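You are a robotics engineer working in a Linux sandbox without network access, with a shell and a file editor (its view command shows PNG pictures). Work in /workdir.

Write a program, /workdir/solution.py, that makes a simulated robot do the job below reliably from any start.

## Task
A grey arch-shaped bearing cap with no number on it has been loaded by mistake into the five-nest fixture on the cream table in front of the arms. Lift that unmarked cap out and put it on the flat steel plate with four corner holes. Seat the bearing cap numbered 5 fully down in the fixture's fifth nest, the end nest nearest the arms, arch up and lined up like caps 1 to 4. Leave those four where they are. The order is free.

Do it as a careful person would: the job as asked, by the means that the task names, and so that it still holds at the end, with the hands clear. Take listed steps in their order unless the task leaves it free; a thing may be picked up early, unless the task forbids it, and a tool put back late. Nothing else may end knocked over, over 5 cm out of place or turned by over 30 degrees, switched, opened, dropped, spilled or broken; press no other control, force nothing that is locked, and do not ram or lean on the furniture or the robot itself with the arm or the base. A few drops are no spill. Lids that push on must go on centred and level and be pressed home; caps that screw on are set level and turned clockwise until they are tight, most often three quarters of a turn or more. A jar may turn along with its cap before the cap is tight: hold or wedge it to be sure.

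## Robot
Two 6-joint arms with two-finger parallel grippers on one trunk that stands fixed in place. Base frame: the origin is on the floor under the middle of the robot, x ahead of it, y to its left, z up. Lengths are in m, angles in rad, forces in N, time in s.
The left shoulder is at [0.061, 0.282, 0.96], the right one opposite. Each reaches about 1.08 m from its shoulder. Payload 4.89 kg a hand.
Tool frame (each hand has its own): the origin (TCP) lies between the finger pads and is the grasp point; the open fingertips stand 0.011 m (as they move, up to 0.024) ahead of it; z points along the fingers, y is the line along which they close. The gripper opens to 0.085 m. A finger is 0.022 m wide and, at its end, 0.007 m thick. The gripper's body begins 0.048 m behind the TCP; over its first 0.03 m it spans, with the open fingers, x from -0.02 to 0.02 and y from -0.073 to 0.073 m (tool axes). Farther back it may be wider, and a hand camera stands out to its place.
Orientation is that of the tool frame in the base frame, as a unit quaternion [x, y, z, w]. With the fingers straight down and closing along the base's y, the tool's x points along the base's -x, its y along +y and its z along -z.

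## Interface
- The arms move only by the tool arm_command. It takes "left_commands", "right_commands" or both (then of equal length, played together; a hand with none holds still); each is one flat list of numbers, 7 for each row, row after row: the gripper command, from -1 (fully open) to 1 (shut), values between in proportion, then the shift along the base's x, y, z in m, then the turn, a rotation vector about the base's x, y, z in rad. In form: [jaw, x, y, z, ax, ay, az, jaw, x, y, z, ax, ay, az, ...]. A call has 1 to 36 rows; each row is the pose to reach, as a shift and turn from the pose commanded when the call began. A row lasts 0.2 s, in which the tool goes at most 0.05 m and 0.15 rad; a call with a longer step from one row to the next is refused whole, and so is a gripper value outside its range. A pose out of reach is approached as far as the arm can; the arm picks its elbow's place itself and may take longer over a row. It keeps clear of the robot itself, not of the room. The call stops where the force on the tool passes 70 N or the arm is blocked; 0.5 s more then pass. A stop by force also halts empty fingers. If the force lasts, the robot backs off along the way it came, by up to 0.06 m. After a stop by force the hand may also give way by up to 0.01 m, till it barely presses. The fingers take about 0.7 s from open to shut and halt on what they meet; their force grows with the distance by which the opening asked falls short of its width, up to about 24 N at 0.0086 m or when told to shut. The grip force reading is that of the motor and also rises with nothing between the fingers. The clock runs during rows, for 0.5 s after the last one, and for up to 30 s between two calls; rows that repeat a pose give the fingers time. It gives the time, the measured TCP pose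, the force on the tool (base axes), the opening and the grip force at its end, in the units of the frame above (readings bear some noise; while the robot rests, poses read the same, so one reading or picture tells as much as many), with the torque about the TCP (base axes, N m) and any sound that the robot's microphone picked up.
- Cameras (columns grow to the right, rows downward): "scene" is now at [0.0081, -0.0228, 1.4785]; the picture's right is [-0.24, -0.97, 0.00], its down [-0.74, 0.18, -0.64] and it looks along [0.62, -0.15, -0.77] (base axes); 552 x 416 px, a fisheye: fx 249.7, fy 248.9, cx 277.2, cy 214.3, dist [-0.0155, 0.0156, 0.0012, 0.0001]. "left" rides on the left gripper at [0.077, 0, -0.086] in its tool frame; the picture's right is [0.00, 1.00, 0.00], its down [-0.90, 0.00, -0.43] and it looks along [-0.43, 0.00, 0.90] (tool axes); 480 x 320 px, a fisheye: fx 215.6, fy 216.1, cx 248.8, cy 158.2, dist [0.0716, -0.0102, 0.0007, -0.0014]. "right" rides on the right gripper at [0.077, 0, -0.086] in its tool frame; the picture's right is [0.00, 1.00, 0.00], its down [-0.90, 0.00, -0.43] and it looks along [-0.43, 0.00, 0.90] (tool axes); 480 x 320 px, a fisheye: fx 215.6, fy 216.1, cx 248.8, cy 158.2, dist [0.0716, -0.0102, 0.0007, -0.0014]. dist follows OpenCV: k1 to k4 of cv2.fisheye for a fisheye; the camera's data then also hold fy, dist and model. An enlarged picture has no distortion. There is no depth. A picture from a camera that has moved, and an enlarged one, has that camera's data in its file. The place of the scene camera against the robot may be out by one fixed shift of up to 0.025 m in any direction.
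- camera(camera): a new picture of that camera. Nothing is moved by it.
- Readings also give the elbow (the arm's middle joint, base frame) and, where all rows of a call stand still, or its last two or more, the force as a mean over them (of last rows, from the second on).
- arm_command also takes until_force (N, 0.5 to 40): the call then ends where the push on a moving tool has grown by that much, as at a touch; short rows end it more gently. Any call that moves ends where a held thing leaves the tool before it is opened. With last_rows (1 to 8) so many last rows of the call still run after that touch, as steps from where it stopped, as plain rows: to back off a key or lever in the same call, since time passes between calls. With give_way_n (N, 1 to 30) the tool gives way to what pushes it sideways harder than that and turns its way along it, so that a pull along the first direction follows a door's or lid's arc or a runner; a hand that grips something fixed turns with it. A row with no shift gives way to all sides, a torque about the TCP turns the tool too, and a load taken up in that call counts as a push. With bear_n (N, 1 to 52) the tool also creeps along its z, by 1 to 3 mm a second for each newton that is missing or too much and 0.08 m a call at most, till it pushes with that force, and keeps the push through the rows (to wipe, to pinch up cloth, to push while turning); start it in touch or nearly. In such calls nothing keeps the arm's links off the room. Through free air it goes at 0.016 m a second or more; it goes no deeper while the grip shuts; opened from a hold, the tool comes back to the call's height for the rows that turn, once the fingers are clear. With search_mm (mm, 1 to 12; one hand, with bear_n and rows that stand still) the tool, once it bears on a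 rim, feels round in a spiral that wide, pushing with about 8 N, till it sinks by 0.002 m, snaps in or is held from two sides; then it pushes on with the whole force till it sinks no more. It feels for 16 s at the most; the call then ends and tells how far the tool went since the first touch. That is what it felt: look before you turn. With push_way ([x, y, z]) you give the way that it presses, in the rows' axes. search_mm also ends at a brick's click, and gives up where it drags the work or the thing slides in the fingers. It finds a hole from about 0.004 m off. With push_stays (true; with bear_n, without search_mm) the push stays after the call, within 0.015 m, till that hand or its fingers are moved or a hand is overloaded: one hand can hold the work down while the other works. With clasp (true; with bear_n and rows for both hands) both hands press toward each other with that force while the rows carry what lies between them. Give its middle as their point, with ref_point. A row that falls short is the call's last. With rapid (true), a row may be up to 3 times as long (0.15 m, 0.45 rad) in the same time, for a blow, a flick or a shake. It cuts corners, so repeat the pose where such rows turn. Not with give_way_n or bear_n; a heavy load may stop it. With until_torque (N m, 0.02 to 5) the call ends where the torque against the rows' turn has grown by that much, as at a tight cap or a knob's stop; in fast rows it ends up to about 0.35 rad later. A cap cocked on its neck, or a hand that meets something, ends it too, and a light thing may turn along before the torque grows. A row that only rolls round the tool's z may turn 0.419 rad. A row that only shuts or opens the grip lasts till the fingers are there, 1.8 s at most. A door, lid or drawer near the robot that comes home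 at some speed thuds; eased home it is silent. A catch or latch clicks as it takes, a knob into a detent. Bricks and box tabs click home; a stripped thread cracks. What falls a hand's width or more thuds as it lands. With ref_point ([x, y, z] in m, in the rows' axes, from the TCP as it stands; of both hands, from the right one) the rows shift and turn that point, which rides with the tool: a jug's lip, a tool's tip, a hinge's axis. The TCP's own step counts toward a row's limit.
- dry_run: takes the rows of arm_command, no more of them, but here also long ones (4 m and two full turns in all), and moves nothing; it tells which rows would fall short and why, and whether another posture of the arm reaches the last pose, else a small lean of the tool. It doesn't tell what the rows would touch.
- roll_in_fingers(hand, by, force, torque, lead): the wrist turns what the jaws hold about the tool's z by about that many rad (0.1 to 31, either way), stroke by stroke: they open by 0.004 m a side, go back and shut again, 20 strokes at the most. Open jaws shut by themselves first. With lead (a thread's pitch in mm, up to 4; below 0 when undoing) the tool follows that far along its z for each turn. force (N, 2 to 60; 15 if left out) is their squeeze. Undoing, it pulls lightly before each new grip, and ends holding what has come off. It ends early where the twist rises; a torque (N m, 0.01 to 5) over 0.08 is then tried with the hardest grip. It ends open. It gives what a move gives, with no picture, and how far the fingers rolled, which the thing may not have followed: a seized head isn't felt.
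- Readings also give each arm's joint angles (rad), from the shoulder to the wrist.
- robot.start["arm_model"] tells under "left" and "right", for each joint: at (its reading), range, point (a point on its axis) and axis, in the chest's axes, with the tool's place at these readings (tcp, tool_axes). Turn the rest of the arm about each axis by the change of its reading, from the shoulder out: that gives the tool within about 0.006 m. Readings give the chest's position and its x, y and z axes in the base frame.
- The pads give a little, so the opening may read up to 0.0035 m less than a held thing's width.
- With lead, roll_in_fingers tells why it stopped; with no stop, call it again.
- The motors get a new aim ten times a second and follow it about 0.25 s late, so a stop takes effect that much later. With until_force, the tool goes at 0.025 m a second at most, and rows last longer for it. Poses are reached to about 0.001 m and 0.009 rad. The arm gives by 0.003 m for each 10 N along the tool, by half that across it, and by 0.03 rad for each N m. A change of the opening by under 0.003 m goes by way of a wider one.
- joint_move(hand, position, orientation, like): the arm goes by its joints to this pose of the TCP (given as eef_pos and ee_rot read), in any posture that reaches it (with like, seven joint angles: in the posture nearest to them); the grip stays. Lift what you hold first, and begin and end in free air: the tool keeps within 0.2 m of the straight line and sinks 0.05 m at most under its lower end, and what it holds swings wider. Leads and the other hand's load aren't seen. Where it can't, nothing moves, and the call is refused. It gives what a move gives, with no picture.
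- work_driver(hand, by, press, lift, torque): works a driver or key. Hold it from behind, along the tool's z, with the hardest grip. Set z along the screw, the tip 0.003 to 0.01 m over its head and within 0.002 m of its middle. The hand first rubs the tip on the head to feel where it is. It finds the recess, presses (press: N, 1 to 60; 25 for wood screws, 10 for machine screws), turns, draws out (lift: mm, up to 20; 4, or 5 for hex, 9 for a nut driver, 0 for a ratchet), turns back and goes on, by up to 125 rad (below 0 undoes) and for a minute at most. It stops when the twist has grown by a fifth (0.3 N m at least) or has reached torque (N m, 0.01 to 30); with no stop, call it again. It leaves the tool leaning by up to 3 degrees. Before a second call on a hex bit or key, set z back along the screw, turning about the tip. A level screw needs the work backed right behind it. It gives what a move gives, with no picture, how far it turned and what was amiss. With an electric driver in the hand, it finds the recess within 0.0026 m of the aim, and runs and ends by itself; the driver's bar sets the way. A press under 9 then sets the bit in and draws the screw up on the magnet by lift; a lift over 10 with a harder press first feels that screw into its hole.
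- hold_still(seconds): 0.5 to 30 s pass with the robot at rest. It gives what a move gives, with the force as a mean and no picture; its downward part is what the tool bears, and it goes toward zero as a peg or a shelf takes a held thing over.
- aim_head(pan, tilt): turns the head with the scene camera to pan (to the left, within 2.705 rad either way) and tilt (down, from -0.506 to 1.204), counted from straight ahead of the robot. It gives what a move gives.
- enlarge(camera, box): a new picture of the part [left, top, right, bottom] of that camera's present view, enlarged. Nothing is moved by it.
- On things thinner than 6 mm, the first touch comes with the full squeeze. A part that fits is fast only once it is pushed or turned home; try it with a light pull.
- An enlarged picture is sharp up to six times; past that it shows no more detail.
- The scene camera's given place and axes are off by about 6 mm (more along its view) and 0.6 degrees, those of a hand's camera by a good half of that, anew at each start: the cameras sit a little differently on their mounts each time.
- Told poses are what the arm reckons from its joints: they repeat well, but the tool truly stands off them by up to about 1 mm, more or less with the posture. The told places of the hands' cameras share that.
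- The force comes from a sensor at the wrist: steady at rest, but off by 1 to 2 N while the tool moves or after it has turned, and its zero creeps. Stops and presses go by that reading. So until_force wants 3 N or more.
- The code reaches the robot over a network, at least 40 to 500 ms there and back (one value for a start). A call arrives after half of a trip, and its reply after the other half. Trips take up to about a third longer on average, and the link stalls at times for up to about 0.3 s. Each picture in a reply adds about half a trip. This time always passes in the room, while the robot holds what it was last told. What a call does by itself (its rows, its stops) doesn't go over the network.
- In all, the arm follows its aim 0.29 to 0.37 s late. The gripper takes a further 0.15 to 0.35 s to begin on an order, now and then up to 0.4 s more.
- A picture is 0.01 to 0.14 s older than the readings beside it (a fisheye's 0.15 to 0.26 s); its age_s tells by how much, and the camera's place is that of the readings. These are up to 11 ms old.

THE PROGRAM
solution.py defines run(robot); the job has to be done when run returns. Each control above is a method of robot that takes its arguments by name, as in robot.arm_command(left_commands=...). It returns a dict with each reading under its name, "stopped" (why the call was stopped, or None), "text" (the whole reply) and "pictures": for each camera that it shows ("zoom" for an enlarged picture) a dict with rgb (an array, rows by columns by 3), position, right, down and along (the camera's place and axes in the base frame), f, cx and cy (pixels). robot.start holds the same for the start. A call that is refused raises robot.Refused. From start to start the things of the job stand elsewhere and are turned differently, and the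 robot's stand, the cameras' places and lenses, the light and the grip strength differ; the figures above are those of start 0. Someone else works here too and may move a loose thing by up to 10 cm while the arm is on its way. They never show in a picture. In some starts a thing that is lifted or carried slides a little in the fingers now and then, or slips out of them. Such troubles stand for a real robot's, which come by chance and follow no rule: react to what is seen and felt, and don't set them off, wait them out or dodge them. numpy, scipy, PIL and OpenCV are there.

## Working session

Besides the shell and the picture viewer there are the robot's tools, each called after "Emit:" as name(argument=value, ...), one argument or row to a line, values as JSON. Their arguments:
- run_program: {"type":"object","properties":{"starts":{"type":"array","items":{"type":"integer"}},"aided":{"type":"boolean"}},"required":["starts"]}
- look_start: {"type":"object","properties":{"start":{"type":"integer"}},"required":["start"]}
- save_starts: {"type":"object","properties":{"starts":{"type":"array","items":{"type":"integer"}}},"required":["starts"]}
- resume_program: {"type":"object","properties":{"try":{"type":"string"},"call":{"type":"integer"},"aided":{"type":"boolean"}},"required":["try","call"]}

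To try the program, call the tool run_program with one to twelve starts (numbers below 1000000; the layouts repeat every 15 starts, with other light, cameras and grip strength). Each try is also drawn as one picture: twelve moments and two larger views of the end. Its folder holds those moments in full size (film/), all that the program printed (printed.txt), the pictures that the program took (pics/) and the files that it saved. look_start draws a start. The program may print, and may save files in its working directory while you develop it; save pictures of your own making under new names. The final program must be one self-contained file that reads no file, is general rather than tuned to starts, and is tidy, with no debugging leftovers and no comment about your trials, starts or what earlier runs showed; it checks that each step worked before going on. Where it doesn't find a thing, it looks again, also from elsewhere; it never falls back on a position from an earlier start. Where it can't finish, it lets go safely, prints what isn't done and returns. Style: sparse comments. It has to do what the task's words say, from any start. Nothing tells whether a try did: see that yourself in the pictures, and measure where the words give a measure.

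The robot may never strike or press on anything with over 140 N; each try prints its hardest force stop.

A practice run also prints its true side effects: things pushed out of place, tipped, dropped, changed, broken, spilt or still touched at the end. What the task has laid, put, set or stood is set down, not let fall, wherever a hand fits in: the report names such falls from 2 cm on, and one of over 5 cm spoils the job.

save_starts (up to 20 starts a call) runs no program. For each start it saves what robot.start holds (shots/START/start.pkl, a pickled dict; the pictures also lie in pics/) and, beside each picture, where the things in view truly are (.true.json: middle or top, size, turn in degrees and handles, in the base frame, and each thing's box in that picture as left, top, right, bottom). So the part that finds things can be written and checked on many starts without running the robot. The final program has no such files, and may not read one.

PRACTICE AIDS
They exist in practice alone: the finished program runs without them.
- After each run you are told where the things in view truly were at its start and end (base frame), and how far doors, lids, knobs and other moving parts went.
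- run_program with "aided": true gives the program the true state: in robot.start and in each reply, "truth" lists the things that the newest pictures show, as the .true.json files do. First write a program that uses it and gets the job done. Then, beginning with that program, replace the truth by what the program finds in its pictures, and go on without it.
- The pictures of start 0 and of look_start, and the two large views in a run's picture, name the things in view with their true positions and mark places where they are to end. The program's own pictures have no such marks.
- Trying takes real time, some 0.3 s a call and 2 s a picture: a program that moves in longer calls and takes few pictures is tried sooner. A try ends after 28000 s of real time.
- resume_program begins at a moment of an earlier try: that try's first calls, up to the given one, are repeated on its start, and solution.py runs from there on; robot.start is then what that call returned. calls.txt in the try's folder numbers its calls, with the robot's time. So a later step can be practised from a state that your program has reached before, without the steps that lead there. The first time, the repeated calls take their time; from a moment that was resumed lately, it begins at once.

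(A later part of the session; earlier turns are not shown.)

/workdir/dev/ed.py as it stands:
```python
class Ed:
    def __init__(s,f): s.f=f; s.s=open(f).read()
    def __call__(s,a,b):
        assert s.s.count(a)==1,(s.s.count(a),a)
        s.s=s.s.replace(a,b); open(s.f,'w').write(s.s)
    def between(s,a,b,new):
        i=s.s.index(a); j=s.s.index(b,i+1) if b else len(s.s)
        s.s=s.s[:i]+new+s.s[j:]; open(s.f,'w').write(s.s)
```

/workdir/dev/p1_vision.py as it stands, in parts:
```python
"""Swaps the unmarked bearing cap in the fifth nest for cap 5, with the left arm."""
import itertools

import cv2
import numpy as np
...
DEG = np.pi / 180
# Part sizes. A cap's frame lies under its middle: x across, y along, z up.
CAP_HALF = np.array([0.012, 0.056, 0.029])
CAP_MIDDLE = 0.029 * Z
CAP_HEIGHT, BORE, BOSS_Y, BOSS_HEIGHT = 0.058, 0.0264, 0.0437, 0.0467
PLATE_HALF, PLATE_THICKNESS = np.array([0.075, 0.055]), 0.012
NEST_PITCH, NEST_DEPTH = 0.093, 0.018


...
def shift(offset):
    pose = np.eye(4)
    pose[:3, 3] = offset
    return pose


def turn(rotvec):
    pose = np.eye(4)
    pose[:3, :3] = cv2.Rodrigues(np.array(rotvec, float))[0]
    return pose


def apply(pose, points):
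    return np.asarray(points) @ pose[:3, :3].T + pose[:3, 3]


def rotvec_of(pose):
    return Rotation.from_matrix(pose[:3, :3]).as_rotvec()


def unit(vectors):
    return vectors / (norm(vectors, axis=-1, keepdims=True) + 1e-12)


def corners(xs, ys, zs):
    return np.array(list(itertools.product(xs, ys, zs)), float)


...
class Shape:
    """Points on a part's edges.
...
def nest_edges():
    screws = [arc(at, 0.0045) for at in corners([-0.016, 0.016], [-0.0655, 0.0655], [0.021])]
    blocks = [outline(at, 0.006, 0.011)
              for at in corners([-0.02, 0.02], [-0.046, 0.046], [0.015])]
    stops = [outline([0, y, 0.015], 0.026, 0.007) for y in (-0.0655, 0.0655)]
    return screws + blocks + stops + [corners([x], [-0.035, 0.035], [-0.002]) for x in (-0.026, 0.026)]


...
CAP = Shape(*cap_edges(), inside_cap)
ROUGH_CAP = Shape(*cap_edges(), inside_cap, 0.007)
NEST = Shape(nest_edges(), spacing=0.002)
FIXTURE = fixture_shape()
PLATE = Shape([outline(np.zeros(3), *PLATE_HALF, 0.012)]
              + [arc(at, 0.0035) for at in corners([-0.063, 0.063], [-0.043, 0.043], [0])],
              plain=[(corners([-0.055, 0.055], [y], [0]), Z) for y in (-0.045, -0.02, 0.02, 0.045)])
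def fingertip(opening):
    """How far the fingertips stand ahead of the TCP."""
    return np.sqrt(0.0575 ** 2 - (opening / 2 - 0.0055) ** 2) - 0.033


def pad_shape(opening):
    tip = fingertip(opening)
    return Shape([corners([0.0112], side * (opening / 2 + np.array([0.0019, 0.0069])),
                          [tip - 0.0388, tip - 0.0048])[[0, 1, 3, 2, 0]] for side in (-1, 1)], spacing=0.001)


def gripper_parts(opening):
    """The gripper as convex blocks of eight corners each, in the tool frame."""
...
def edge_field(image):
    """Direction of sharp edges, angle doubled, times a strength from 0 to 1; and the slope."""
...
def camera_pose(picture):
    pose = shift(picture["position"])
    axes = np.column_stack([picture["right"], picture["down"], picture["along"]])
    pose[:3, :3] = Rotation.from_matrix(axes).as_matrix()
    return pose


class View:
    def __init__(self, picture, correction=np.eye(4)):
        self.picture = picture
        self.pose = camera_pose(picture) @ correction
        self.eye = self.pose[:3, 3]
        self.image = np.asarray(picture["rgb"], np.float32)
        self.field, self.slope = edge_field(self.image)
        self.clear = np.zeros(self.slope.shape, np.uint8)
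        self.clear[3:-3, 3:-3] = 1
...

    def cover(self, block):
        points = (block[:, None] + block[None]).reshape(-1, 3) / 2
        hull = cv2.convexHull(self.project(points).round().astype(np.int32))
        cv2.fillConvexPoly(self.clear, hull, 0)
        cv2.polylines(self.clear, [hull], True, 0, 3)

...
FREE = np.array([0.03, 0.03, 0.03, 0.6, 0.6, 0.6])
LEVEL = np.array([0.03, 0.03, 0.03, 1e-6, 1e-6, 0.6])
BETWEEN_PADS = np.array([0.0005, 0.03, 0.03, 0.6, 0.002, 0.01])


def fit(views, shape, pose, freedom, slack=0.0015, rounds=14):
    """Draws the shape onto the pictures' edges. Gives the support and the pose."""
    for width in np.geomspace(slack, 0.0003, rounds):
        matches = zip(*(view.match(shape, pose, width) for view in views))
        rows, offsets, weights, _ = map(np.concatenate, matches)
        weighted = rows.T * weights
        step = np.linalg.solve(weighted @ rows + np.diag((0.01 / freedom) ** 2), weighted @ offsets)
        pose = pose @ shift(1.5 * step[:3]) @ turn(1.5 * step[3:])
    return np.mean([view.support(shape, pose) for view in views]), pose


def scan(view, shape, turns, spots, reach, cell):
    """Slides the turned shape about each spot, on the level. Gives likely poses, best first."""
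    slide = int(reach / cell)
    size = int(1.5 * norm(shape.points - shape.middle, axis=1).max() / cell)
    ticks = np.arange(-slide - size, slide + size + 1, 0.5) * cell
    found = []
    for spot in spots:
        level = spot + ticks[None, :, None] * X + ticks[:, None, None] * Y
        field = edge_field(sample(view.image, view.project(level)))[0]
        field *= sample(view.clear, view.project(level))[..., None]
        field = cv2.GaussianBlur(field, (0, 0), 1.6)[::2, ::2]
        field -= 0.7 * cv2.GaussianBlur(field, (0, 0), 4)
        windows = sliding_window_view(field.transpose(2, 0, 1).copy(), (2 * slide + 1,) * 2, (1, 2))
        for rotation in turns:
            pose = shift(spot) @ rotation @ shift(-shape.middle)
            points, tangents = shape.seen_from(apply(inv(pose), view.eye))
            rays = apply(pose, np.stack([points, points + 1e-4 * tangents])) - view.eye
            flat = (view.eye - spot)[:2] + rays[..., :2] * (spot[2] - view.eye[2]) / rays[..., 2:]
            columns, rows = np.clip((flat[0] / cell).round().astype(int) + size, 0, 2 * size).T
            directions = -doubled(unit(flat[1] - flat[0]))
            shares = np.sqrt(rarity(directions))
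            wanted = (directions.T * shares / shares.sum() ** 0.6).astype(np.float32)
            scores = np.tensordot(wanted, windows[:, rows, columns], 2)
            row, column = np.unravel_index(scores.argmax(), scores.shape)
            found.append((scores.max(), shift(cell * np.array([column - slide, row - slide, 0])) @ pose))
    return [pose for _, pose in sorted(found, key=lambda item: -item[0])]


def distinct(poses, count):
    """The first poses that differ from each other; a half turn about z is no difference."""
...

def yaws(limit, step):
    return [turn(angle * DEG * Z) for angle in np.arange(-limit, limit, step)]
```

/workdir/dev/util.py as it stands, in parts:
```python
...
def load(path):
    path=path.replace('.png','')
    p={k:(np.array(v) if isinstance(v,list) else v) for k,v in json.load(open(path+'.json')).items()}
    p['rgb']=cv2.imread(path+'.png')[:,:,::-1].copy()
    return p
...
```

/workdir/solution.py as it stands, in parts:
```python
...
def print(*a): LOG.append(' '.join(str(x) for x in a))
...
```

View /workdir/runs/005_start4/film.png

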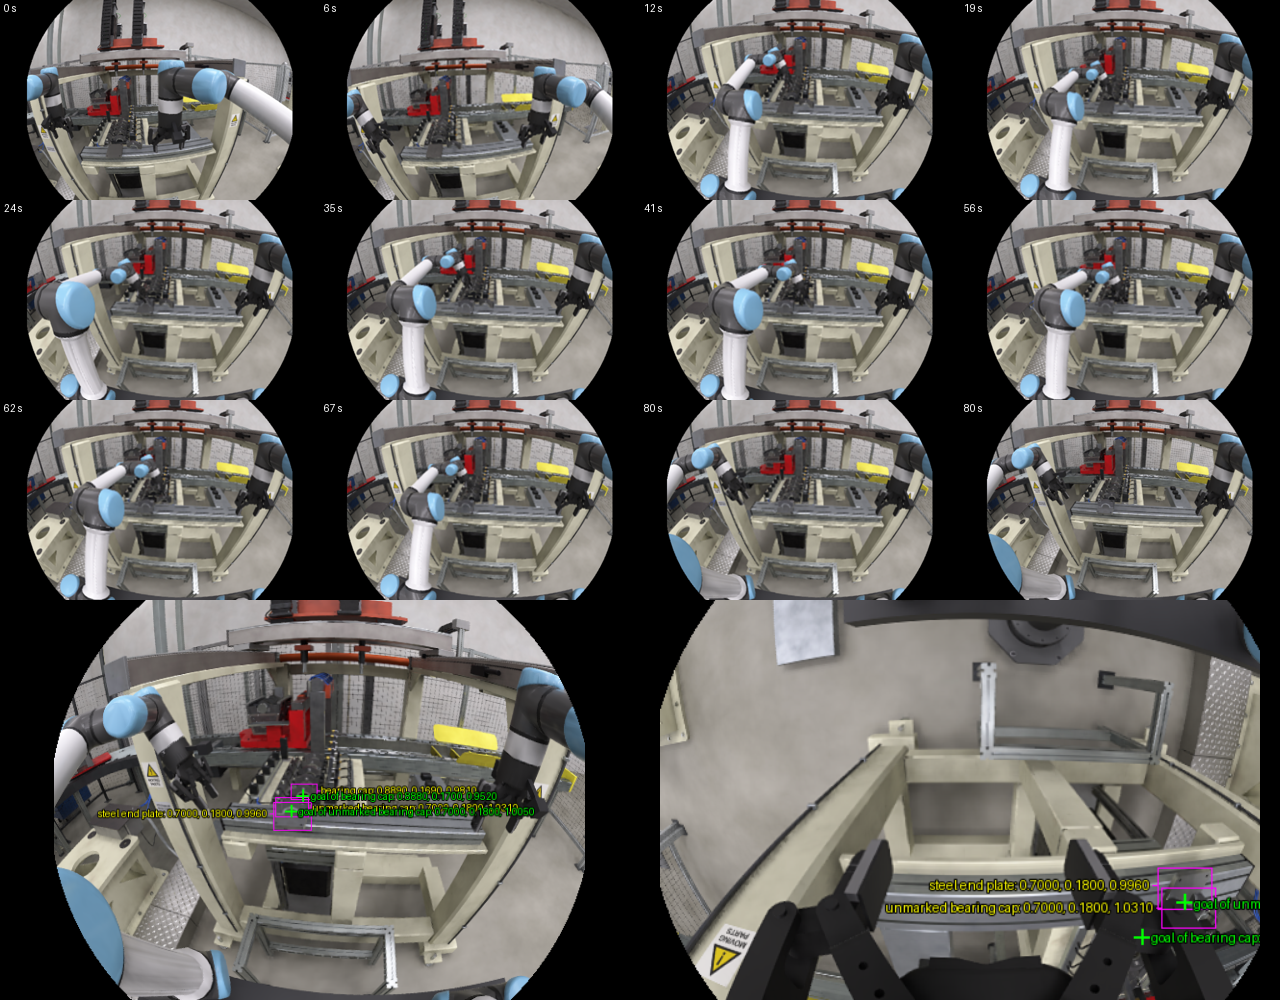

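```bash
cd /workdir/dev; cp p1_vision.py p1_old.py; python3 - <<'EOF'
from ed import Ed
e=Ed('/workdir/dev/p1_vision.py')
e('import itertools\n','import itertools\nfrom collections import namedtuple\n')
e('''CAP_HALF = np.array([0.012, 0.056, 0.029])
CAP_MIDDLE = 0.029 * Z
CAP_HEIGHT, BORE, BOSS_Y, BOSS_HEIGHT = 0.058, 0.0264, 0.0437, 0.0467
PLATE_HALF, PLATE_THICKNESS = np.array([0.075, 0.055]), 0.012
NEST_PITCH, NEST_DEPTH = 0.093, 0.018
''','''CAP_HEIGHT, BORE, BOSS_Y, BOSS_HEIGHT = 0.058, 0.0264, 0.0437, 0.0467
NEST_PITCH = 0.093
''')
e('''def unit(vectors):''','''def angle_between(first, second):
    return norm(rotvec_of(inv(first) @ second))


def placed_at(pose, position):
    return shift(position - pose[:3, 3]) @ pose


def steps_along(poses, length, angle):
    """Poses after the first, on straight lines through the others, in steps of at most that size."""
    for start, end in zip(poses, poses[1:]):
        way, rotvec = (end - start)[:3, 3], rotvec_of(inv(start) @ end)
        count = int(max(norm(way) / length, norm(rotvec) / angle)) + 1
        for share in np.arange(1, count + 1) / count:
            yield shift(share * way) @ start @ turn(share * rotvec)


def unit(vectors):''')
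e('NEST = Shape(nest_edges(), spacing=0.002)\n','')
e('*PLATE_HALF, 0.012','0.075, 0.055, 0.012')
e.between('class View:','    def cover','''def project(lens, camera, points):
    local = (points - camera[:3, 3]) @ camera[:3, :3]
    if lens.get("model") == "fisheye":
        radius = norm(local[..., :2], axis=-1) + 1e-12
        angle = np.arctan2(radius, local[..., 2])
        scale = angle * np.polyval([*lens["dist"][::-1], 1], angle ** 2) / radius
    else:
        scale = 1 / np.maximum(local[..., 2], 0.005)
    focal = [lens["f"], lens.get("fy", lens["f"])]
    return local[..., :2] * scale[..., None] * focal + [lens["cx"], lens["cy"]]


def zoom_box(lens, camera, point, radius):
    size = np.array(np.shape(lens["rgb"])[1::-1])
    half = min(lens["f"] * np.arctan(radius / norm(point - camera[:3, 3])), size.min() / 2 - 2)
    middle = np.clip(project(lens, camera, point), half + 1, size - half - 1)
    return [int(value) for value in (*(middle - int(half)), *(middle + int(half)))]


class View:
    def __init__(self, picture, correction=np.eye(4)):
        self.picture = picture
        self.pose = camera_pose(picture) @ correction
        self.eye = self.pose[:3, 3]
        self.image = np.asarray(picture["rgb"], np.float32)
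        self.field, self.slope = edge_field(self.image)
        self.clear = np.zeros(self.slope.shape, np.uint8)
        self.clear[3:-3, 3:-3] = 1

    def project(self, points):
        return project(self.picture, self.pose, points)

    def frames(self, points):
        pixels = self.project(points)
        return ((pixels > 0) & (pixels < self.clear.shape[::-1])).all(-1)

''')
e('''BETWEEN_PADS = np.array([0.0005, 0.03, 0.03, 0.6, 0.002, 0.01])
''','''ON_MOUNT = np.array([0.03, 0.03, 0.03, 0.002, 0.002, 0.02])
''')
e('''def scan(view, shape, turns, spots, reach, cell):
    """Slides the turned shape about each spot, on the level. Gives likely poses, best first."""''','''def best_fit(views, shape, poses, freedom, slack=0.002):
    fits = [fit(views, shape, pose, freedom, slack) for pose in poses]
    if not fits:
        return 0, None
    return fit(views, shape, max(fits, key=lambda item: item[0])[1], freedom, slack / 2)


def scan(view, shape, stances, spots, reach, cell):
    """Slides the shape in each stance about each spot. Gives likely poses, best first."""''')
e('''        for rotation in turns:
            pose = shift(spot) @ rotation @ shift(-shape.middle)''','''        for stance in stances:
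            pose = shift(spot) @ stance @ shift(-shape.middle)''')
e('''            found.append((scores.max(), shift(cell * np.array([column - slide, row - slide, 0])) @ pose))''','''            stride = cell * (1 - stance[2, 3] / (view.eye[2] - spot[2]))
            offset = stride * np.array([column - slide, row - slide, 0])
            found.append((scores.max(), shift(offset) @ pose))''')
e.between('def yaws',None,'''def yaws(limit, step):
    return [turn(angle * DEG * Z) for angle in np.arange(-limit, limit, step)]


def resting(shape, turns):
    """Stances in which the turned shape rests on a floor SCAN_HEIGHT under the scanned level."""
    return [shift((-apply(rotation, shape.points - shape.middle)[:, 2].min() - SCAN_HEIGHT) * Z) @ rotation
            for rotation in turns]


SCAN_HEIGHT = 0.02
STANDING = resting(ROUGH_CAP, yaws(90, 4))
FALLEN = resting(ROUGH_CAP, [yaw @ turn(pitch * DEG * X) @ turn(roll * DEG * Y) for yaw in yaws(90, 7)
                             for pitch in (-14, 0, 14) for roll in range(-180, 180, 15)])
''')
EOF
cat > p2_motion.py <<'EOF'


# Motion. Boxes are given as x, y and z from and to.

CAP_BOX = (-0.012, 0.012, -0.056, 0.056, 0, CAP_HEIGHT)
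PLATE_BOX = (-0.075, 0.075, -0.055, 0.055, -0.012, 0)

# The work cell, from the floor of the fifth nest. A trench lies between the rail and the nests.
RAIL_FRONT, RAIL_BACK, RAIL_TOP, TABLE_TOP = -0.2475, -0.1275, 0.038, -0.022
RAIL_MIDDLE, TRENCH_MIDDLE = (RAIL_FRONT + RAIL_BACK) / 2, -0.075
CELL = [
    (RAIL_FRONT, RAIL_BACK, -0.72, 0.28, -0.1, RAIL_TOP),
    (-0.29, RAIL_BACK, -0.72, 0.28, -0.5, TABLE_TOP),
    (-0.1075, 0.6, -0.27, 0.28, -0.1, TABLE_TOP),
    (-0.26, -0.115, 0.41, 0.6, -1, 1),                      # gantry post
    (-0.026, 0.026, -0.072, 0.072, -0.1, 0),                # fifth nest
    *[(x, x + 0.012, y, y + 0.037, -0.1, 0.018) for x in (-0.026, 0.014) for y in (-0.072, 0.035)],
    *[(-0.026, 0.026, y, y + 0.014, -0.1, 0.02) for y in (-0.072, 0.058)],
    (0.067, 0.4, -0.072, 0.072, -0.1, 0.02),                # other nests and their caps
    (0.081, 0.4, -0.056, 0.056, -0.1, CAP_HEIGHT),
    (-0.05, 0.45, -0.145, -0.088, -0.1, -0.016),            # air clamps and manifold
    (-0.03, 0.45, -0.2, -0.088, -0.1, 0.075),
    (-0.015, 0.45, -0.138, -0.086, -0.1, 0.21),
    (-0.075, 0.45, -0.21, -0.185, -0.1, 0.01),
    (-0.05, 0.45, 0.087, 0.14, -0.1, -0.016),               # sensor bars
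    (-0.035, 0.45, 0.1, 0.13, -0.1, 0.02),
    (-0.008, 0.45, 0.1, 0.13, -0.1, 0.05),
    (-0.08, 0.45, 0.19, 0.28, -0.1, 0.06),
]
MARGIN, SAG, MAX_OPENING = 0.007, 0.008, 0.085

Grip = namedtuple("Grip", "pose width way_out cost")


def cap_grips():
    """Tool poses in the cap's frame: across the web, over the arch's crown, across one leg."""
    kinds = [(X, Z, [0, 0, 0.0455], 0.024, np.arange(-6, 7), (0.019, 0.011, 0.003), 0)]
    for out in (X, -X):
        kinds.append((Z, out, [0, 0, 0.041], 0.034, (-1, 0, 1), (0.008, 0.003), 2))
        kinds += [(Y, out, [0, y, 0.003], 0.033, (-1, 0, 1), (0.008, 0.003), 4) for y in (-0.04, 0.04)]
    for closing, out, middle, width, leans, depths, cost in kinds:
        for lean, depth, across in itertools.product(leans, depths, (closing, -closing)):
            pose = shift(middle)
            pose[:3, :3] = np.column_stack([np.cross(out, across), across, -out])
            pose = pose @ turn(lean * 12.75 * DEG * Y) @ shift((depth - fingertip(width)) * Z)
            yield Grip(pose, width, out, cost * (1 + 0.3 * abs(lean)) + 40 * (depths[0] - depth))


GRIPS = list(cap_grips())


def hand_points(opening):
    grid = corners(*[np.linspace(0, 1, 5)] * 3)
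    grid = grid[(abs(grid - 0.5) == 0.5).any(1)]
    weights = (1 - abs(grid[:, None] - corners(*[(0, 1)] * 3))).prod(2)
    return np.vstack([weights @ part for part in gripper_parts(opening)])


class Chain:
    """The arm's kinematics, in the posture that it starts in."""

    def __init__(self, start, hand):
        model = start["arm_model"][hand]
        self.chest, self.tool = shift(start["chest position"]), shift(model["tcp"])
        self.chest[:3, :3] = np.transpose(start["chest axes"])
        self.tool[:3, :3] = np.transpose(model["tool_axes"])
        self.points, self.axes = np.array(model["point"]), np.array(model["axis"])
        self.rest = self.angles = np.array(model["at"])
        low, high = np.transpose(model["range"])
        self.low, self.high, self.roll_limit = low + 0.2, high - 0.2, high[6] - 0.1
        self.low[5:], self.high[6] = (0.4, -np.inf), np.inf

    def forward(self, angles):
        pose, points, axes = self.chest, [], []
        for point, axis, angle in zip(self.points, self.axes, angles - self.rest):
            points.append(apply(pose, point))
            axes.append(pose[:3, :3] @ axis)
            pose = pose @ shift(point) @ turn(angle * axis) @ shift(-point)
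        return pose @ self.tool, np.array(points), np.array(axes)

    def solve(self, target):
        """The joints' angles and places for a tool pose, or None if it is out of reach."""
        angles = self.angles
        for _ in range(25):
            tool, points, axes = self.forward(angles)
            error = np.r_[(target - tool)[:3, 3], 0.3 * rotvec_of(target @ inv(tool))]
            if norm(error) < 0.0005:
                self.angles = np.r_[angles[:6], (angles[6] + np.pi) % (2 * np.pi) - np.pi]
                return (self.angles, points) if abs(self.angles[6]) < self.roll_limit else None
            slopes = np.hstack([np.cross(axes, tool[:3, 3] - points), 0.3 * axes])
            step = np.linalg.solve(slopes @ slopes.T + 1e-4 * np.eye(7), slopes @ error)
            angles = np.clip(angles + step / max(1, 2 * abs(step).max()), self.low, self.high)
        return None


class Space:
    """Where the arm can go among boxes, with that opening and with a cap in that grip."""

    def __init__(self, chain, boxes, opening, grip=None):
        self.chain, self.loaded = chain, grip is not None
        spans = np.array([box for _, box in boxes]).reshape(-1, 3, 2)
        self.frames = inv([pose @ shift(middle) for (pose, _), middle in zip(boxes, spans.mean(2))])
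        self.halves = np.diff(spans) / 2
        self.hand = hand_points(opening)
        self.load = apply(inv(grip.pose), ROUGH_CAP.points) if grip else np.zeros((0, 3))

    def gap(self, tool, sag=SAG):
        """The least distance to a box; the load is taken to have slid down by sag."""
        solution = self.chain.solve(tool)
        if solution is None:
            return -np.inf
        joints = np.vstack([solution[1][3:], apply(tool, -0.17 * Z)])
        links = np.linspace(joints[:-1], joints[1:], 6).reshape(-1, 3)
        points = np.vstack([links, apply(tool, self.hand), apply(tool, self.load) - sag * Z])
        local = self.frames[:, :3, :3] @ points.T + self.frames[:, :3, 3:]
        gaps = (abs(local) - self.halves).max(1).min(0)
        gaps[:len(links)] -= np.tile([0.085, 0.06, 0.055, 0.042], 6)
        return gaps.min()

    def way_out(self, tool, directions, least=0.0):
        """The nearest free pose on a straight line out of a tight place, or None."""
        limit = np.clip(self.gap(tool, 0), -0.01, 0.001) - 0.001
        for direction in directions:
            for distance in np.arange(0, 0.15, 0.005):
                pose = shift(distance * unit(direction)) @ tool
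                if self.gap(pose, 0) < limit:
                    break
                if distance >= least and self.gap(pose) > MARGIN:
                    return pose
        return None

    def passable(self, path):
        poses = itertools.chain(path[1:], steps_along(path, 0.01, 0.08))
        return all(self.gap(pose) > MARGIN - 0.002 for pose in poses)

    def route(self, start, goal):
        """A short, low path between free poses, or None. A load goes sideways over the rail."""
        ends = self.chain.solve(start), self.chain.solve(goal)
        if not all(ends) or self.gap(goal) < MARGIN - 0.002:
            return None
        first, last = start[:3, 3], goal[:3, 3]
        paths = []
        for lane, rise, ramp in itertools.product((0, 0.006, 0.012, 0.02, 0.05, -0.03, -0.07, -0.14),
                                                  (0, 0.012, 0.03, 0.05, 0.08, 0.12), (0.5, 0)):
            x, z = min(first[0], last[0]) + lane, max(first[2], last[2]) + rise
            places = [(first[0] + ramp * (x - first[0]), first[1], z), (x, first[1], z),
                      (x, last[1], z), (last[0] + ramp * (x - last[0]), last[1], z)]
            path = [placed_at(pose, place) for pose, place in zip((start, start, goal, goal), places)]
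            if abs(ends[0][0][6] - ends[1][0][6]) > 2:
                halfway = self.chain.forward((ends[0][0] + ends[1][0]) / 2)[0]
                path.insert(2, placed_at(halfway, np.mean(places[1:3], 0)))
            paths.append((norm(np.diff([first, *places, last], axis=0), axis=1).sum() + lane + rise, path))
        if not self.loaded or norm((last - first)[:2]) < 0.03:
            paths.append((-1, []))
        paths = ([start, *path, goal] for _, path in sorted(paths, key=lambda item: item[0]))
        return next((path[1:] for path in paths if self.passable(path)), None)


class Trouble(Exception):
    """A step did not work."""


class Arm:
    def __init__(self, robot, hand):
        self.robot, self.hand, self.reading, self.opening = robot, hand, robot.start, MAX_OPENING

    @property
    def pose(self):
        rotation = Rotation.from_quat(self.reading[self.hand + "_ee_rot"])
        return shift(self.reading[self.hand + "_eef_pos"]) @ turn(rotation.as_rotvec())

    @property
    def width(self):
        return self.reading[self.hand + "_width"]

    def move(self, path, speed=0.15, **options):
        """Goes through the poses. Tells whether it got to the last one without a stop."""
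        poses = list(steps_along([self.pose, *path], 0.2 * speed, 0.12)) + [path[-1]]
        for first in range(0, len(poses), 24):
            start, jaw = self.pose, 1 - 2 * self.opening / MAX_OPENING
            rows = [float(value) for pose in poses[first:first + 24]
                    for value in (jaw, *(pose - start)[:3, 3], *rotvec_of(pose @ inv(start)))]
            self.reading = self.robot.arm_command(**{self.hand + "_commands": rows}, **options)
            if self.reading["stopped"] or "out of reach" in self.reading["text"]:
                return False
        return True

    def creep(self, pose, force):
        """Moves slowly and stops at a touch."""
        return self.move([pose], 0.024, until_force=force)

    def set_opening(self, opening):
        if opening != self.opening or abs(opening - self.width) > 0.003:
            self.opening = opening
            self.move([self.pose])
EOF
cat > p3_job.py <<'EOF'


# The job

SEEN, SURELY_SEEN = 0.45, 0.7
LOOKING_DOWN = turn(np.pi * Y)
UPWARD = [Z, Z + 0.4 * X, Z - 0.4 * X, Z + X, Z + 0.4 * Y, Z - 0.4 * Y]


class Thing:
    def __init__(self, name, box, shape, rough_shape, freedom, stances):
        self.name, self.box, self.shape, self.rough_shape = name, box, shape, rough_shape
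        self.freedom, self.stances = freedom, stances
        self.pose, self.views, self.dropped = None, [], False

    @property
    def middle(self):
        return apply(self.pose, self.shape.middle)


class Job:
    def __init__(self, robot):
        self.robot, self.arm, self.chain = robot, Arm(robot, "left"), Chain(robot.start, "left")
        self.lens = robot.start["pictures"]["left"]
        self.mount, self.correction = inv(self.arm.pose) @ camera_pose(self.lens), np.eye(4)
        self.home = placed_at(LOOKING_DOWN @ inv(self.mount), [0.42, 0.3, 1.22])
        self.unmarked, self.five = (Thing(name, CAP_BOX, CAP, ROUGH_CAP, FREE, (STANDING, FALLEN))
                                    for name in ("the unmarked cap", "cap 5"))
        self.plate = Thing("the plate", PLATE_BOX, PLATE, PLATE, LEVEL, (resting(PLATE, yaws(90, 4)),))
        self.fixture = self.held = self.grip = None

    # Moving

    def space(self, opening, grip=None, ignore=None):
        things = [thing for thing in (self.unmarked, self.five, self.plate)
                  if thing.pose is not None and thing not in (ignore, self.held)]
        boxes = [(self.fixture, box) for box in CELL] + [(thing.pose, thing.box) for thing in things]
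        return Space(self.chain, boxes, opening, grip)

    def check_hold(self):
        if self.held:
            cap = self.held
            cap.pose = self.arm.pose @ inv(self.grip.pose)
            if self.arm.width < 0.015:
                cap.dropped, self.held, self.grip = True, None, None
                raise Trouble(f"{cap.name} slipped out of the fingers")

    def check_move(self, arrived):
        self.check_hold()
        if not arrived:
            raise Trouble("the arm was stopped on its way")

    def travel(self, goals, opening=None):
        """Goes to the first of the poses that it has a way to. An empty hand takes that opening."""
        tool = self.arm.pose
        opening = self.arm.width if self.held or opening is None else opening
        space = self.space(max(opening, self.arm.width), self.grip)
        if space.gap(tool) < MARGIN - 0.002:
            free = space.way_out(tool, UPWARD + [-tool[:3, 2]])
            self.check_move(self.arm.creep(shift(0.03 * Z) @ tool if free is None else free, 20))
        path = next(filter(None, (space.route(self.arm.pose, goal) for goal in goals)), None)
        if path is None:
            raise Trouble("the hand has no free way")
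        if not self.held:
            self.arm.opening = min(opening, MAX_OPENING)
        self.check_move(self.arm.move(path))
        if not self.held:
            self.arm.set_opening(self.arm.opening)

    # Looking

    def picture(self, point, radius):
        box = zoom_box(self.lens, self.arm.pose @ self.mount, point, radius)
        picture = self.robot.enlarge(camera="left", box=box)["pictures"]["zoom"]
        return picture, camera_pose(picture) @ inv(self.mount)

    def look(self, point, radius):
        picture, tool = self.picture(point, radius)
        view = View(picture, self.correction)
        for part in gripper_parts(self.arm.width)[:7]:
            view.cover(apply(tool, part))
        return view

    def look_from_above(self, point, height=0.21, aside=np.zeros(3)):
        inward = (apply(self.fixture, RAIL_MIDDLE * X) - point) * [1, 1, 0]
        goals = []
        for share, rise in itertools.product((0, 0.15, 0.3, 0.6, 1), (0, 0.04, 0.08)):
            eye = point + share * inward + (height + rise) * Z + aside
            aim = turn(np.cross(Z, unit(eye - point)))
            goals.append(shift(eye) @ aim @ LOOKING_DOWN @ inv(self.mount))
        self.travel(goals, MAX_OPENING)
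        return self.look(point, 0.55 * height)

    def find_fixture(self):
        """Looks for the row of caps with the head, then from close by with the hand."""
        for y in (0.1, -0.15, 0.3, 0.15):
            point = np.array([0.95, y, 1.0])
            self.robot.aim_head(pan=float(np.arctan2(y, point[0])), tilt=0.55)
            lens = self.robot.camera(camera="scene")["pictures"]["scene"]
            box = zoom_box(lens, camera_pose(lens), point, 0.33)
            view = View(self.robot.enlarge(camera="scene", box=box)["pictures"]["zoom"])
            spots = point + corners((-0.05, 0.1, 0.25), (-0.15, 0, 0.15), (-0.06, -0.02, 0.02))
            poses = distinct(scan(view, FIXTURE, yaws(24, 2), spots, 0.08, 0.004), 8)
            support, self.fixture = best_fit([view], FIXTURE, poses, LEVEL, 0.004)
            note('head', support, self.fixture)
            if support < 0.3:
                continue
            front = apply(self.fixture, TRENCH_MIDDLE * X)
            self.travel([placed_at(self.home, front + [-back, 0, 0.25]) for back in (0.04, 0.08, 0.15)], 0.06)
            self.calibrate()
            view = self.look(self.fixture[:3, 3], 0.2)
            spots = apply(self.fixture, FIXTURE.middle) + corners([0], [0], np.arange(-0.06, 0.07, 0.015))
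            stances = [placed_at(self.fixture, np.zeros(3)) @ yaw for yaw in yaws(4, 2)]
            poses = distinct(scan(view, FIXTURE, stances, spots, 0.11, 0.003), 8)
            support, pose = best_fit([view], FIXTURE, poses, LEVEL, 0.003)
            note('hand', support, pose)
            if support > 0.3:
                self.fixture = pose
                return
            self.travel([self.home])
        self.fixture = None
        raise Trouble("the fixture was not found")

    def calibrate(self):
        """Finds how the hand camera sits on its mount from where it sees the finger pads."""
        picture, tool = self.picture(self.arm.pose[:3, 3], 0.065)
        camera = camera_pose(picture)
        offsets = corners((-0.005, 0, 0.005), (-0.005, 0, 0.005), (-0.008, 0, 0.008)) @ camera[:3, :3].T
        support, seen = best_fit([View(picture)], pad_shape(self.arm.width),
                                 [shift(offset) @ tool for offset in offsets], ON_MOUNT)
        if support > 0.1:
            self.correction = inv(camera) @ tool @ inv(seen) @ camera
        note('pads', support, self.correction)

    def is_other_cap(self, thing, pose):
        others = [apply(self.fixture, CAP.middle + i * NEST_PITCH * X) for i in range(1, 5)]
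        others += [cap.middle for cap in (self.unmarked, self.five) if cap is not thing and cap.pose is not None]
        offsets = (others - apply(pose, CAP.middle)) * [1, 1, 0.3]
        return thing is not self.plate and norm(offsets, axis=1).min() < 0.02

    def confirm(self, thing, views, pose=None):
        """Tells whether all views show the thing about there, and if so takes its pose from them."""
        pose = thing.pose if pose is None else pose
        starts = [shift(offset) @ pose for offset in corners(*[(-0.002, 0, 0.002)] * 2, [0])]
        pose = best_fit(views, thing.shape, starts, thing.freedom)[1]
        note('confirm', thing.name, [view.support(thing.shape, pose) for view in views], pose)
        if min(view.support(thing.shape, pose) for view in views) < SEEN or self.is_other_cap(thing, pose):
            return False
        thing.pose, thing.views = pose, views
        return True

    def search(self, thing, view, stances):
        floors = ((RAIL_MIDDLE, RAIL_TOP + 0.006), (TRENCH_MIDDLE, TABLE_TOP), (0.01, 0.01))
        spots = apply(self.fixture, [(x, y, z + SCAN_HEIGHT) for x, z in floors
                                     for y in np.arange(-0.45, 0.3, 0.1)])
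        poses = scan(view, thing.rough_shape, stances, spots[view.frames(spots)], 0.06, 0.002)
        poses = distinct((pose for pose in poses if not self.is_other_cap(thing, pose)), 25)
        support, pose = best_fit([view], thing.shape, poses, thing.freedom)
        note('search', thing.name, len(stances), support, pose)
        if support < SEEN:
            return False
        views = [view]
        if support < SURELY_SEEN or stances is FALLEN:
            views.append(self.look_from_above(apply(pose, thing.shape.middle), aside=0.05 * Y))
        return self.confirm(thing, views, pose)

    def locate(self, thing):
        """Looks where the thing last was, and then all along the rail and the trench."""
        points = apply(self.fixture, corners([RAIL_BACK], (-0.06, -0.22, 0.1, -0.36), [0]))
        if thing.pose is not None:
            if self.confirm(thing, [self.look_from_above(thing.middle)]):
                return
            points = [np.r_[thing.middle[:2], self.fixture[2, 3]], *points]
        for point in points:
            view = self.look_from_above(point, 0.31)
            if any(self.search(thing, view, stances) for stances in thing.stances):
                return
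        raise Trouble(f"{thing.name} was not found")

    def look_in_hand(self):
        """Finds how the cap has slid between the pads."""
        cap, tool = self.held, self.arm.pose
        view = self.look(cap.middle, 0.095)
        closing = abs(self.grip.pose[:3, 1])
        freedom = np.r_[0.0305 - 0.03 * closing, 0.005 + 0.6 * closing]
        stances = [turn(angle * DEG * tool[:3, 1]) @ placed_at(cap.pose, np.zeros(3))
                   for angle in range(-30, 31, 5)]
        spots = cap.middle + corners([0], [0], np.arange(-0.021, 0.007, 0.003))
        poses = scan(view, ROUGH_CAP, stances, spots, 0.012, 0.001)[:5]
        support, pose = best_fit([view], CAP, poses + [cap.pose], freedom, 0.001)
        note('in hand', support, inv(cap.pose) @ pose)
        if support > SEEN:
            cap.pose, self.grip = pose, self.grip._replace(pose=inv(pose) @ tool)
        view.cover(apply(cap.pose, corners(*np.reshape(CAP_BOX, (3, 2)))))
        return view

    # Planning

    def goals(self, cap):
        if cap is self.five:
            return [self.fixture]
        # The cap is longer than the plate is wide: askew, both feet stand wholly on it.
        return [shift(-0.015 * X) @ self.plate.pose @ turn(yaw * DEG * Z) for yaw in (-36, 36, -60, 60, 90)]

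    def is_home(self, cap):
        if cap is self.five:
            offset, leeway = inv(self.fixture) @ cap.pose, (0.005, 0.006, 0.004)
        else:
            offset, leeway = inv(self.plate.pose) @ cap.pose, (0.035, 0.02, 0.008)
        note('home?', cap.name, offset)
        return not cap.dropped and (abs(offset[:3, 3]) < leeway).all() and offset[2, 2] > np.cos(4 * DEG)

    def targets(self, cap):
        """Where to set the cap, each with its cost: its goal, or the rail for a new grip."""
        local = inv(self.fixture) @ cap.pose
        targets = [(0.3 * i, goal) for i, goal in enumerate(self.goals(cap))]
        if self.held or local[2, 2] < 0.99 or local[2, 3] < RAIL_TOP - 0.005:
            for y in (-0.13, -0.17, -0.22, -0.27, -0.06, 0.03):
                rests = [(10, RAIL_MIDDLE, np.eye(4)), (11, RAIL_FRONT + 0.02, np.eye(4)),
                         (20, RAIL_MIDDLE - 0.035, shift(0.0123 * Z) @ turn(90 * DEG * Y))]
                targets += [(cost + abs(y), self.fixture @ shift([x, y, RAIL_TOP]) @ stance)
                            for cost, x, stance in rests]
        return [(cost, pose @ turn(flip * Z)) for cost, pose in targets for flip in (0, np.pi)]

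    def placings(self, cap, grip):
        """Yields cost, target and the free tool pose over it for a cap in that grip, best first."""
        hand, loaded = self.space(grip.width + 0.012, None, cap), self.space(grip.width, grip, cap)
        options = [(cost + 0.2 * angle_between(self.home, target @ grip.pose), target)
                   for cost, target in self.targets(cap) if (target @ grip.pose)[2, 2] < 0.05]
        for cost, target in sorted(options, key=lambda item: item[0]):
            tool = target @ grip.pose
            if hand.gap(tool) > 0.001 and loaded.gap(tool, 0) > -0.002:
                above = loaded.way_out(tool, [Z])
                if above is not None and hand.way_out(tool, [target[:3, :3] @ grip.way_out], 0.05) is not None:
                    yield cost, target, above

    def choose_grip(self, cap):
        """The best grip with which the cap can be taken and set down: grip, opening, approach pose."""
        options = [(grip.cost + 0.5 * angle_between(self.home, cap.pose @ grip.pose) - 20 * play, grip, play)
                   for grip in GRIPS if (cap.pose @ grip.pose)[2, 2] < -0.3 for play in (0.028, 0.016, 0.008)]
        least, best = np.inf, None
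        for cost, grip, play in sorted(options, key=lambda item: item[0]):
            if cost > least - 0.5:
                break
            tool, hand = cap.pose @ grip.pose, self.space(grip.width + play, None, cap)
            if hand.gap(tool) < 0.0005 + play / 10:
                continue
            loaded = self.space(grip.width, grip, cap)
            approach = hand.way_out(tool, [cap.pose[:3, :3] @ grip.way_out], 0.05)
            lifted = loaded.way_out(tool, UPWARD)
            if approach is None or lifted is None:
                continue
            for more, _, above in itertools.islice(self.placings(cap, grip), 2):
                if cost + more < least and loaded.route(lifted, above):
                    least, best = cost + more, (grip, grip.width + play, approach)
        note('grip', least, best and (best[0].width, best[0].pose, best[1]))
        return best

    # Handling

    def pick(self, cap):
        for closer_look in (True, False):
            choice = self.choose_grip(cap)
            if choice is None:
                self.nudge(cap)
                raise Trouble(f"the fingers have no room round {cap.name}")
            grip, opening, approach = choice
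            self.travel([approach], opening)
            if closer_look and not self.confirm(cap, cap.views + [self.look(cap.middle, 0.085)]):
                raise Trouble(f"{cap.name} is no longer where it was")
        if self.arm.creep(cap.pose @ grip.pose, 8):
            self.arm.set_opening(0)
            if abs(self.arm.width - grip.width) < 0.006:
                self.held, self.grip = cap, grip
                return
            self.arm.set_opening(opening)
        self.arm.creep(approach, 20)
        raise Trouble(f"the fingers did not get hold of {cap.name}")

    def put(self, cap):
        placing = next(self.placings(cap, self.grip), None)
        if placing is None:
            raise Trouble(f"there is no room to set {cap.name} down")
        self.travel([placing[2]])
        view = self.look_in_hand()
        if cap is self.unmarked and placing[0] < 10 and not self.confirm(self.plate, [view]):
            self.locate(self.plate)
        _, target, above = next(self.placings(cap, self.grip), placing)
        self.travel([above])
        touched = not self.arm.creep(shift(-0.007 * Z) @ target @ self.grip.pose, 9)
        self.check_hold()
        note('touch', touched, inv(target) @ cap.pose)
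        if cap.pose[2, 3] > target[2, 3] + 0.004:
            self.look_in_hand()
        if not touched or cap.pose[2, 3] > target[2, 3] + 0.004:
            raise Trouble(f"{cap.name} did not come down on its place")
        self.release(cap)

    def release(self, cap):
        way_out, width = cap.pose[:3, :3] @ self.grip.way_out, self.arm.width
        self.held, self.grip, cap.dropped = None, None, False
        roomy = self.space(width + 0.026, None, cap).gap(self.arm.pose) > 0.004
        self.arm.set_opening(width + (0.026 if roomy else 0.012))
        self.check_move(self.arm.creep(shift(0.052 * way_out) @ self.arm.pose, 12))

    def nudge(self, cap):
        pass

    def bring_home(self, cap):
        """Gives None once the cap is seen at its goal, else what went wrong last."""
        problem = "it did not stay in its place"
        for _ in range(14):
            try:
                if not self.held:
                    self.locate(cap)
                    near = cap is self.unmarked and norm(cap.middle - self.plate.middle) < 0.08
                    if near and not self.confirm(self.plate, cap.views[-1:]):
                        self.locate(self.plate)
                    if self.is_home(cap):
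                        return None
                    self.pick(cap)
                self.put(cap)
            except (Trouble, self.robot.Refused) as trouble:
                problem = str(trouble)
                note('TROUBLE', problem)
        if self.held:
            self.arm.creep(shift(-0.15 * Z) @ self.arm.pose, 9)
            self.release(cap)
        return problem

    def survey(self):
        other = Arm(self.robot, "right")
        other.move([placed_at(other.pose, [0.36, -0.3, 1.25])])
        self.check_move(self.arm.move([self.home]))
        self.find_fixture()
        self.unmarked.pose = self.fixture
        for thing in (self.plate, self.five, self.unmarked):
            self.locate(thing)
        support, seat = fit(self.unmarked.views, CAP, placed_at(self.fixture, self.unmarked.pose[:3, 3]), LEVEL)
        note('seat', support, seat)
        if support > SEEN and norm((seat - self.fixture)[:3, 3]) < 0.012:
            self.fixture = placed_at(self.fixture, seat[:3, 3])


def run(robot):
    job = Job(robot)
    undone = {job.unmarked: "not begun", job.five: "not begun"}
    try:
        job.survey()
        for cap in (job.unmarked, job.five, job.unmarked):
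            undone[cap] = job.bring_home(cap)
        job.travel([job.home])
    except (Trouble, robot.Refused) as trouble:
        print(f"Stopped: {trouble}.")
    for cap, place in ((job.unmarked, "on the plate"), (job.five, "in the fifth nest")):
        if undone[cap]:
            print(f"Not done: {cap.name} is not {place} ({undone[cap]}).")
EOF
cat > tail.py <<'EOF'


import json, time, traceback, pickle
np.set_printoptions(precision=4, suppress=True, linewidth=200)
LOG = []
def fmt(a):
    if isinstance(a, np.ndarray) and a.shape == (4, 4):
        return '<%s %s>' % ((a[:3, 3] * 1000).round(1), (rotvec_of(a) / DEG).round(1))
    if isinstance(a, (float, np.floating)): return '%.3f' % a
    if isinstance(a, (list, tuple)): return '(' + ' '.join(fmt(x) for x in a) + ')'
    return str(a)
def note(*a):
    LOG.append('   [%.1f] ' % time.process_time() + ' '.join(fmt(x) for x in a))
    if a[0] == 'TROUBLE': print(a[1])
class Rec:
    def __init__(s, robot): s.robot = robot; s.start = robot.start; s.Refused = robot.Refused; s.n = 0; s.log = []
    def __getattr__(s, name):
        def f(**kw):
            r = getattr(s.robot, name)(**kw); s.n += 1
            s.log.append(dict(n=s.n, call=name, **{k: v for k, v in r.items() if k not in ('pictures',)}))
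            if 'left_commands' in kw:
                LOG.append('%d t%.1f rows %d %s at %s F %s w %.4f %s' % (s.n, r['time_s'], len(kw['left_commands']) // 7, kw.get('until_force', ''), r['left_eef_pos'], r['left_force'], r['left_width'], (r['stopped'] or '')[:75] + ('OUT OF REACH' if 'out of reach' in r['text'] else '')))
            else: LOG.append('%d %s %s' % (s.n, name, kw.get('box', '')))
            return r
        return f
_run = run
def run(robot):
    robot = Rec(robot)
    try: _run(robot)
    except Exception: print(traceback.format_exc()[-900:])
    finally:
        json.dump(robot.log, open('log.json', 'w')); open('out.txt', 'w').write('\n'.join(LOG) + '\n')
        json.dump({k: v for k, v in robot.start.items() if k != 'pictures'}, open('start.json', 'w'))
EOF
cat > mk.sh <<'EOF'
cd /workdir/dev; cat p1_vision.py p2_motion.py p3_job.py tail.py "$@" > ../solution.py; cp ../solution.py sol.py
EOF
sh mk.sh; cat > pt.py <<'EOF'
from sol import *
import sol
class Fake:
    class Refused(Exception): pass
    start=pickle.load(open('../shots/0/start.pkl','rb'))
def make(ny=.12):
    j=Job(Fake); j.fixture=shift([.8875,ny,.952]); j.unmarked.pose=j.fixture; j.plate.pose=shift([.7,ny+.01,1.002]); j.five.pose=shift([.74,ny-.145,.99])@turn(.5*Z)
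    return j
def show(j,cap):
    t=time.time(); c=j.choose_grip(cap); t=time.time()-t
    if c is None: print('none %.1fs'%t); return
    g,o,a=c; cost,target,above=next(j.placings(cap,g)); sp=j.space(g.width,g,cap); l=sp.way_out(cap.pose@g.pose,UPWARD)
    print('%.1fs'%t,g.width,o,fmt(cap.pose@g.pose),'cost',cost,fmt(target)); print('   ',fmt([p[:3,3] for p in [l]+(sp.route(l,above) or [])]))
if __name__=='__main__':
  for ny in (.12,.17):
    j=make(ny); show(j,j.unmarked); j.unmarked.pose=j.goals(j.unmarked)[0]
    for x,y,a in ((.74,-.145,.5),(.73,-.13,-.5),(.75,-.26,.5),(.75,-.26,-.5),(.66,-.15,1.2)):
        j.five.pose=shift([x,ny+y,.99])@turn(a*Z); show(j,j.five)
EOF
python3 pt.py
```

```text
0.2s 0.024 0.052000000000000005 <[ 887.5  122.2 1002.1] [ 113.1 -113.1   25.6]> cost 0.12596654853945796 <[ 685.  130. 1002.] [  0.   0. -36.]>
    ([0.8875 0.1222 1.0421] [0.7869 0.1222 1.0721] [0.6863 0.1222 1.0721] [0.6863 0.1318 1.0721] [0.6863 0.1318 1.0721] [0.6863 0.1318 1.0721])
0.2s 0.024 0.052000000000000005 <[ 738.9  -23.1 1040.1] [141.  -83.7  31.9]> cost 0.0005828497907458281 <[887.5 120.  952. ] [0. 0. 0.]>
    ([ 0.7389 -0.0231  1.0601] [ 0.7449 -0.0231  1.0721] [ 0.7509 -0.0231  1.0721] [0.7509 0.1222 1.0721] [0.8192 0.1222 1.0721] [0.8875 0.1222 1.0421])
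0.2s 0.024 0.052000000000000005 <[ 731.1   -8.1 1040.1] [  80.1 -135.1   18.1]> cost 0.0005828497907458281 <[887.5 120.  952. ] [0. 0. 0.]>
    ([ 0.7311 -0.0081  1.0601] [ 0.7411 -0.0081  1.0721] [ 0.7511 -0.0081  1.0721] [0.7511 0.1222 1.0721] [0.8193 0.1222 1.0721] [0.8875 0.1222 1.0421])
0.2s 0.024 0.052000000000000005 <[ 748.9 -138.1 1040.1] [141.  -83.7  31.9]> cost 0.0005828497907458281 <[887.5 120.  952. ] [0. 0. 0.]>
    ([ 0.7489 -0.1381  1.0601] [ 0.7489 -0.1381  1.0721] [ 0.7489 -0.1381  1.0721] [0.7489 0.1222 1.0721] [0.8182 0.1222 1.0721] [0.8875 0.1222 1.0421])
none 1.5s
1.4s 0.024 0.052000000000000005 <[ 657.9  -29.2 1040.1] [ 28.5 152.2  -6.5]> cost 0.6282427011636188 <[887.5 120.  952. ] [0. 0. 0.]>
    ([ 0.6579 -0.0292  1.0601] [ 0.6579 -0.0292  1.1401] [ 0.6579 -0.0292  1.1401] [0.6579 0.1222 1.1401] [0.7727 0.1222 1.1401] [0.8875 0.1222 1.0421])
0.2s 0.024 0.052000000000000005 <[ 887.5  172.2 1002.1] [ 113.1 -113.1   25.6]> cost 0.12596654853945796 <[ 685.  180. 1002.] [  0.   0. -36.]>
    ([0.8875 0.1722 1.0421] [0.7869 0.1722 1.0721] [0.6863 0.1722 1.0721] [0.6863 0.1818 1.0721] [0.6863 0.1818 1.0721] [0.6863 0.1818 1.0721])
0.2s 0.024 0.052000000000000005 <[ 738.9   26.9 1040.1] [141.  -83.7  31.9]> cost 0.0005828497907458281 <[887.5 170.  952. ] [0. 0. 0.]>
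    ([0.7389 0.0269 1.0601] [0.7449 0.0269 1.0721] [0.7509 0.0269 1.0721] [0.7509 0.1722 1.0721] [0.8192 0.1722 1.0721] [0.8875 0.1722 1.0421])
0.2s 0.024 0.052000000000000005 <[ 731.1   41.9 1040.1] [  80.1 -135.1   18.1]> cost 0.0005828497907458281 <[887.5 170.  952. ] [0. 0. 0.]>
    ([0.7311 0.0419 1.0601] [0.7411 0.0419 1.0721] [0.7511 0.0419 1.0721] [0.7511 0.1722 1.0721] [0.8193 0.1722 1.0721] [0.8875 0.1722 1.0421])
0.3s 0.024 0.052000000000000005 <[ 748.9  -88.1 1040.1] [141.  -83.7  31.9]> cost 0.0005828497907458281 <[887.5 170.  952. ] [0. 0. 0.]>
    ([ 0.7489 -0.0881  1.0601] [ 0.7489 -0.0881  1.0721] [ 0.7489 -0.0881  1.0721] [0.7489 0.1722 1.0721] [0.8182 0.1722 1.0721] [0.8875 0.1722 1.0421])
0.6s 0.024 0.04 <[ 751.9  -86.5 1038.7] [  67.7 -114.1   32.3]> cost 0.08881363684342314 <[887.5 170.  952. ] [0. 0. 0.]>
    ([ 0.7519 -0.0865  1.0737] [ 0.7519 -0.0865  1.0737] [ 0.7519 -0.0865  1.0737] [0.7519 0.174  1.0737] [0.8197 0.174  1.0737] [0.8875 0.174  1.0407])
1.1s 0.024 0.052000000000000005 <[ 658.9   20.4 1040.5] [ 30.9 164.6  -3.4]> cost 0.6281829609018657 <[887.5 170.  952. ] [0. 0. 0.]>
    ([0.6589 0.0204 1.0605] [0.6589 0.0204 1.1405] [0.6589 0.0204 1.1405] [0.6589 0.1711 1.1405] [0.7732 0.1711 1.1405] [0.8875 0.1711 1.0425])
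```

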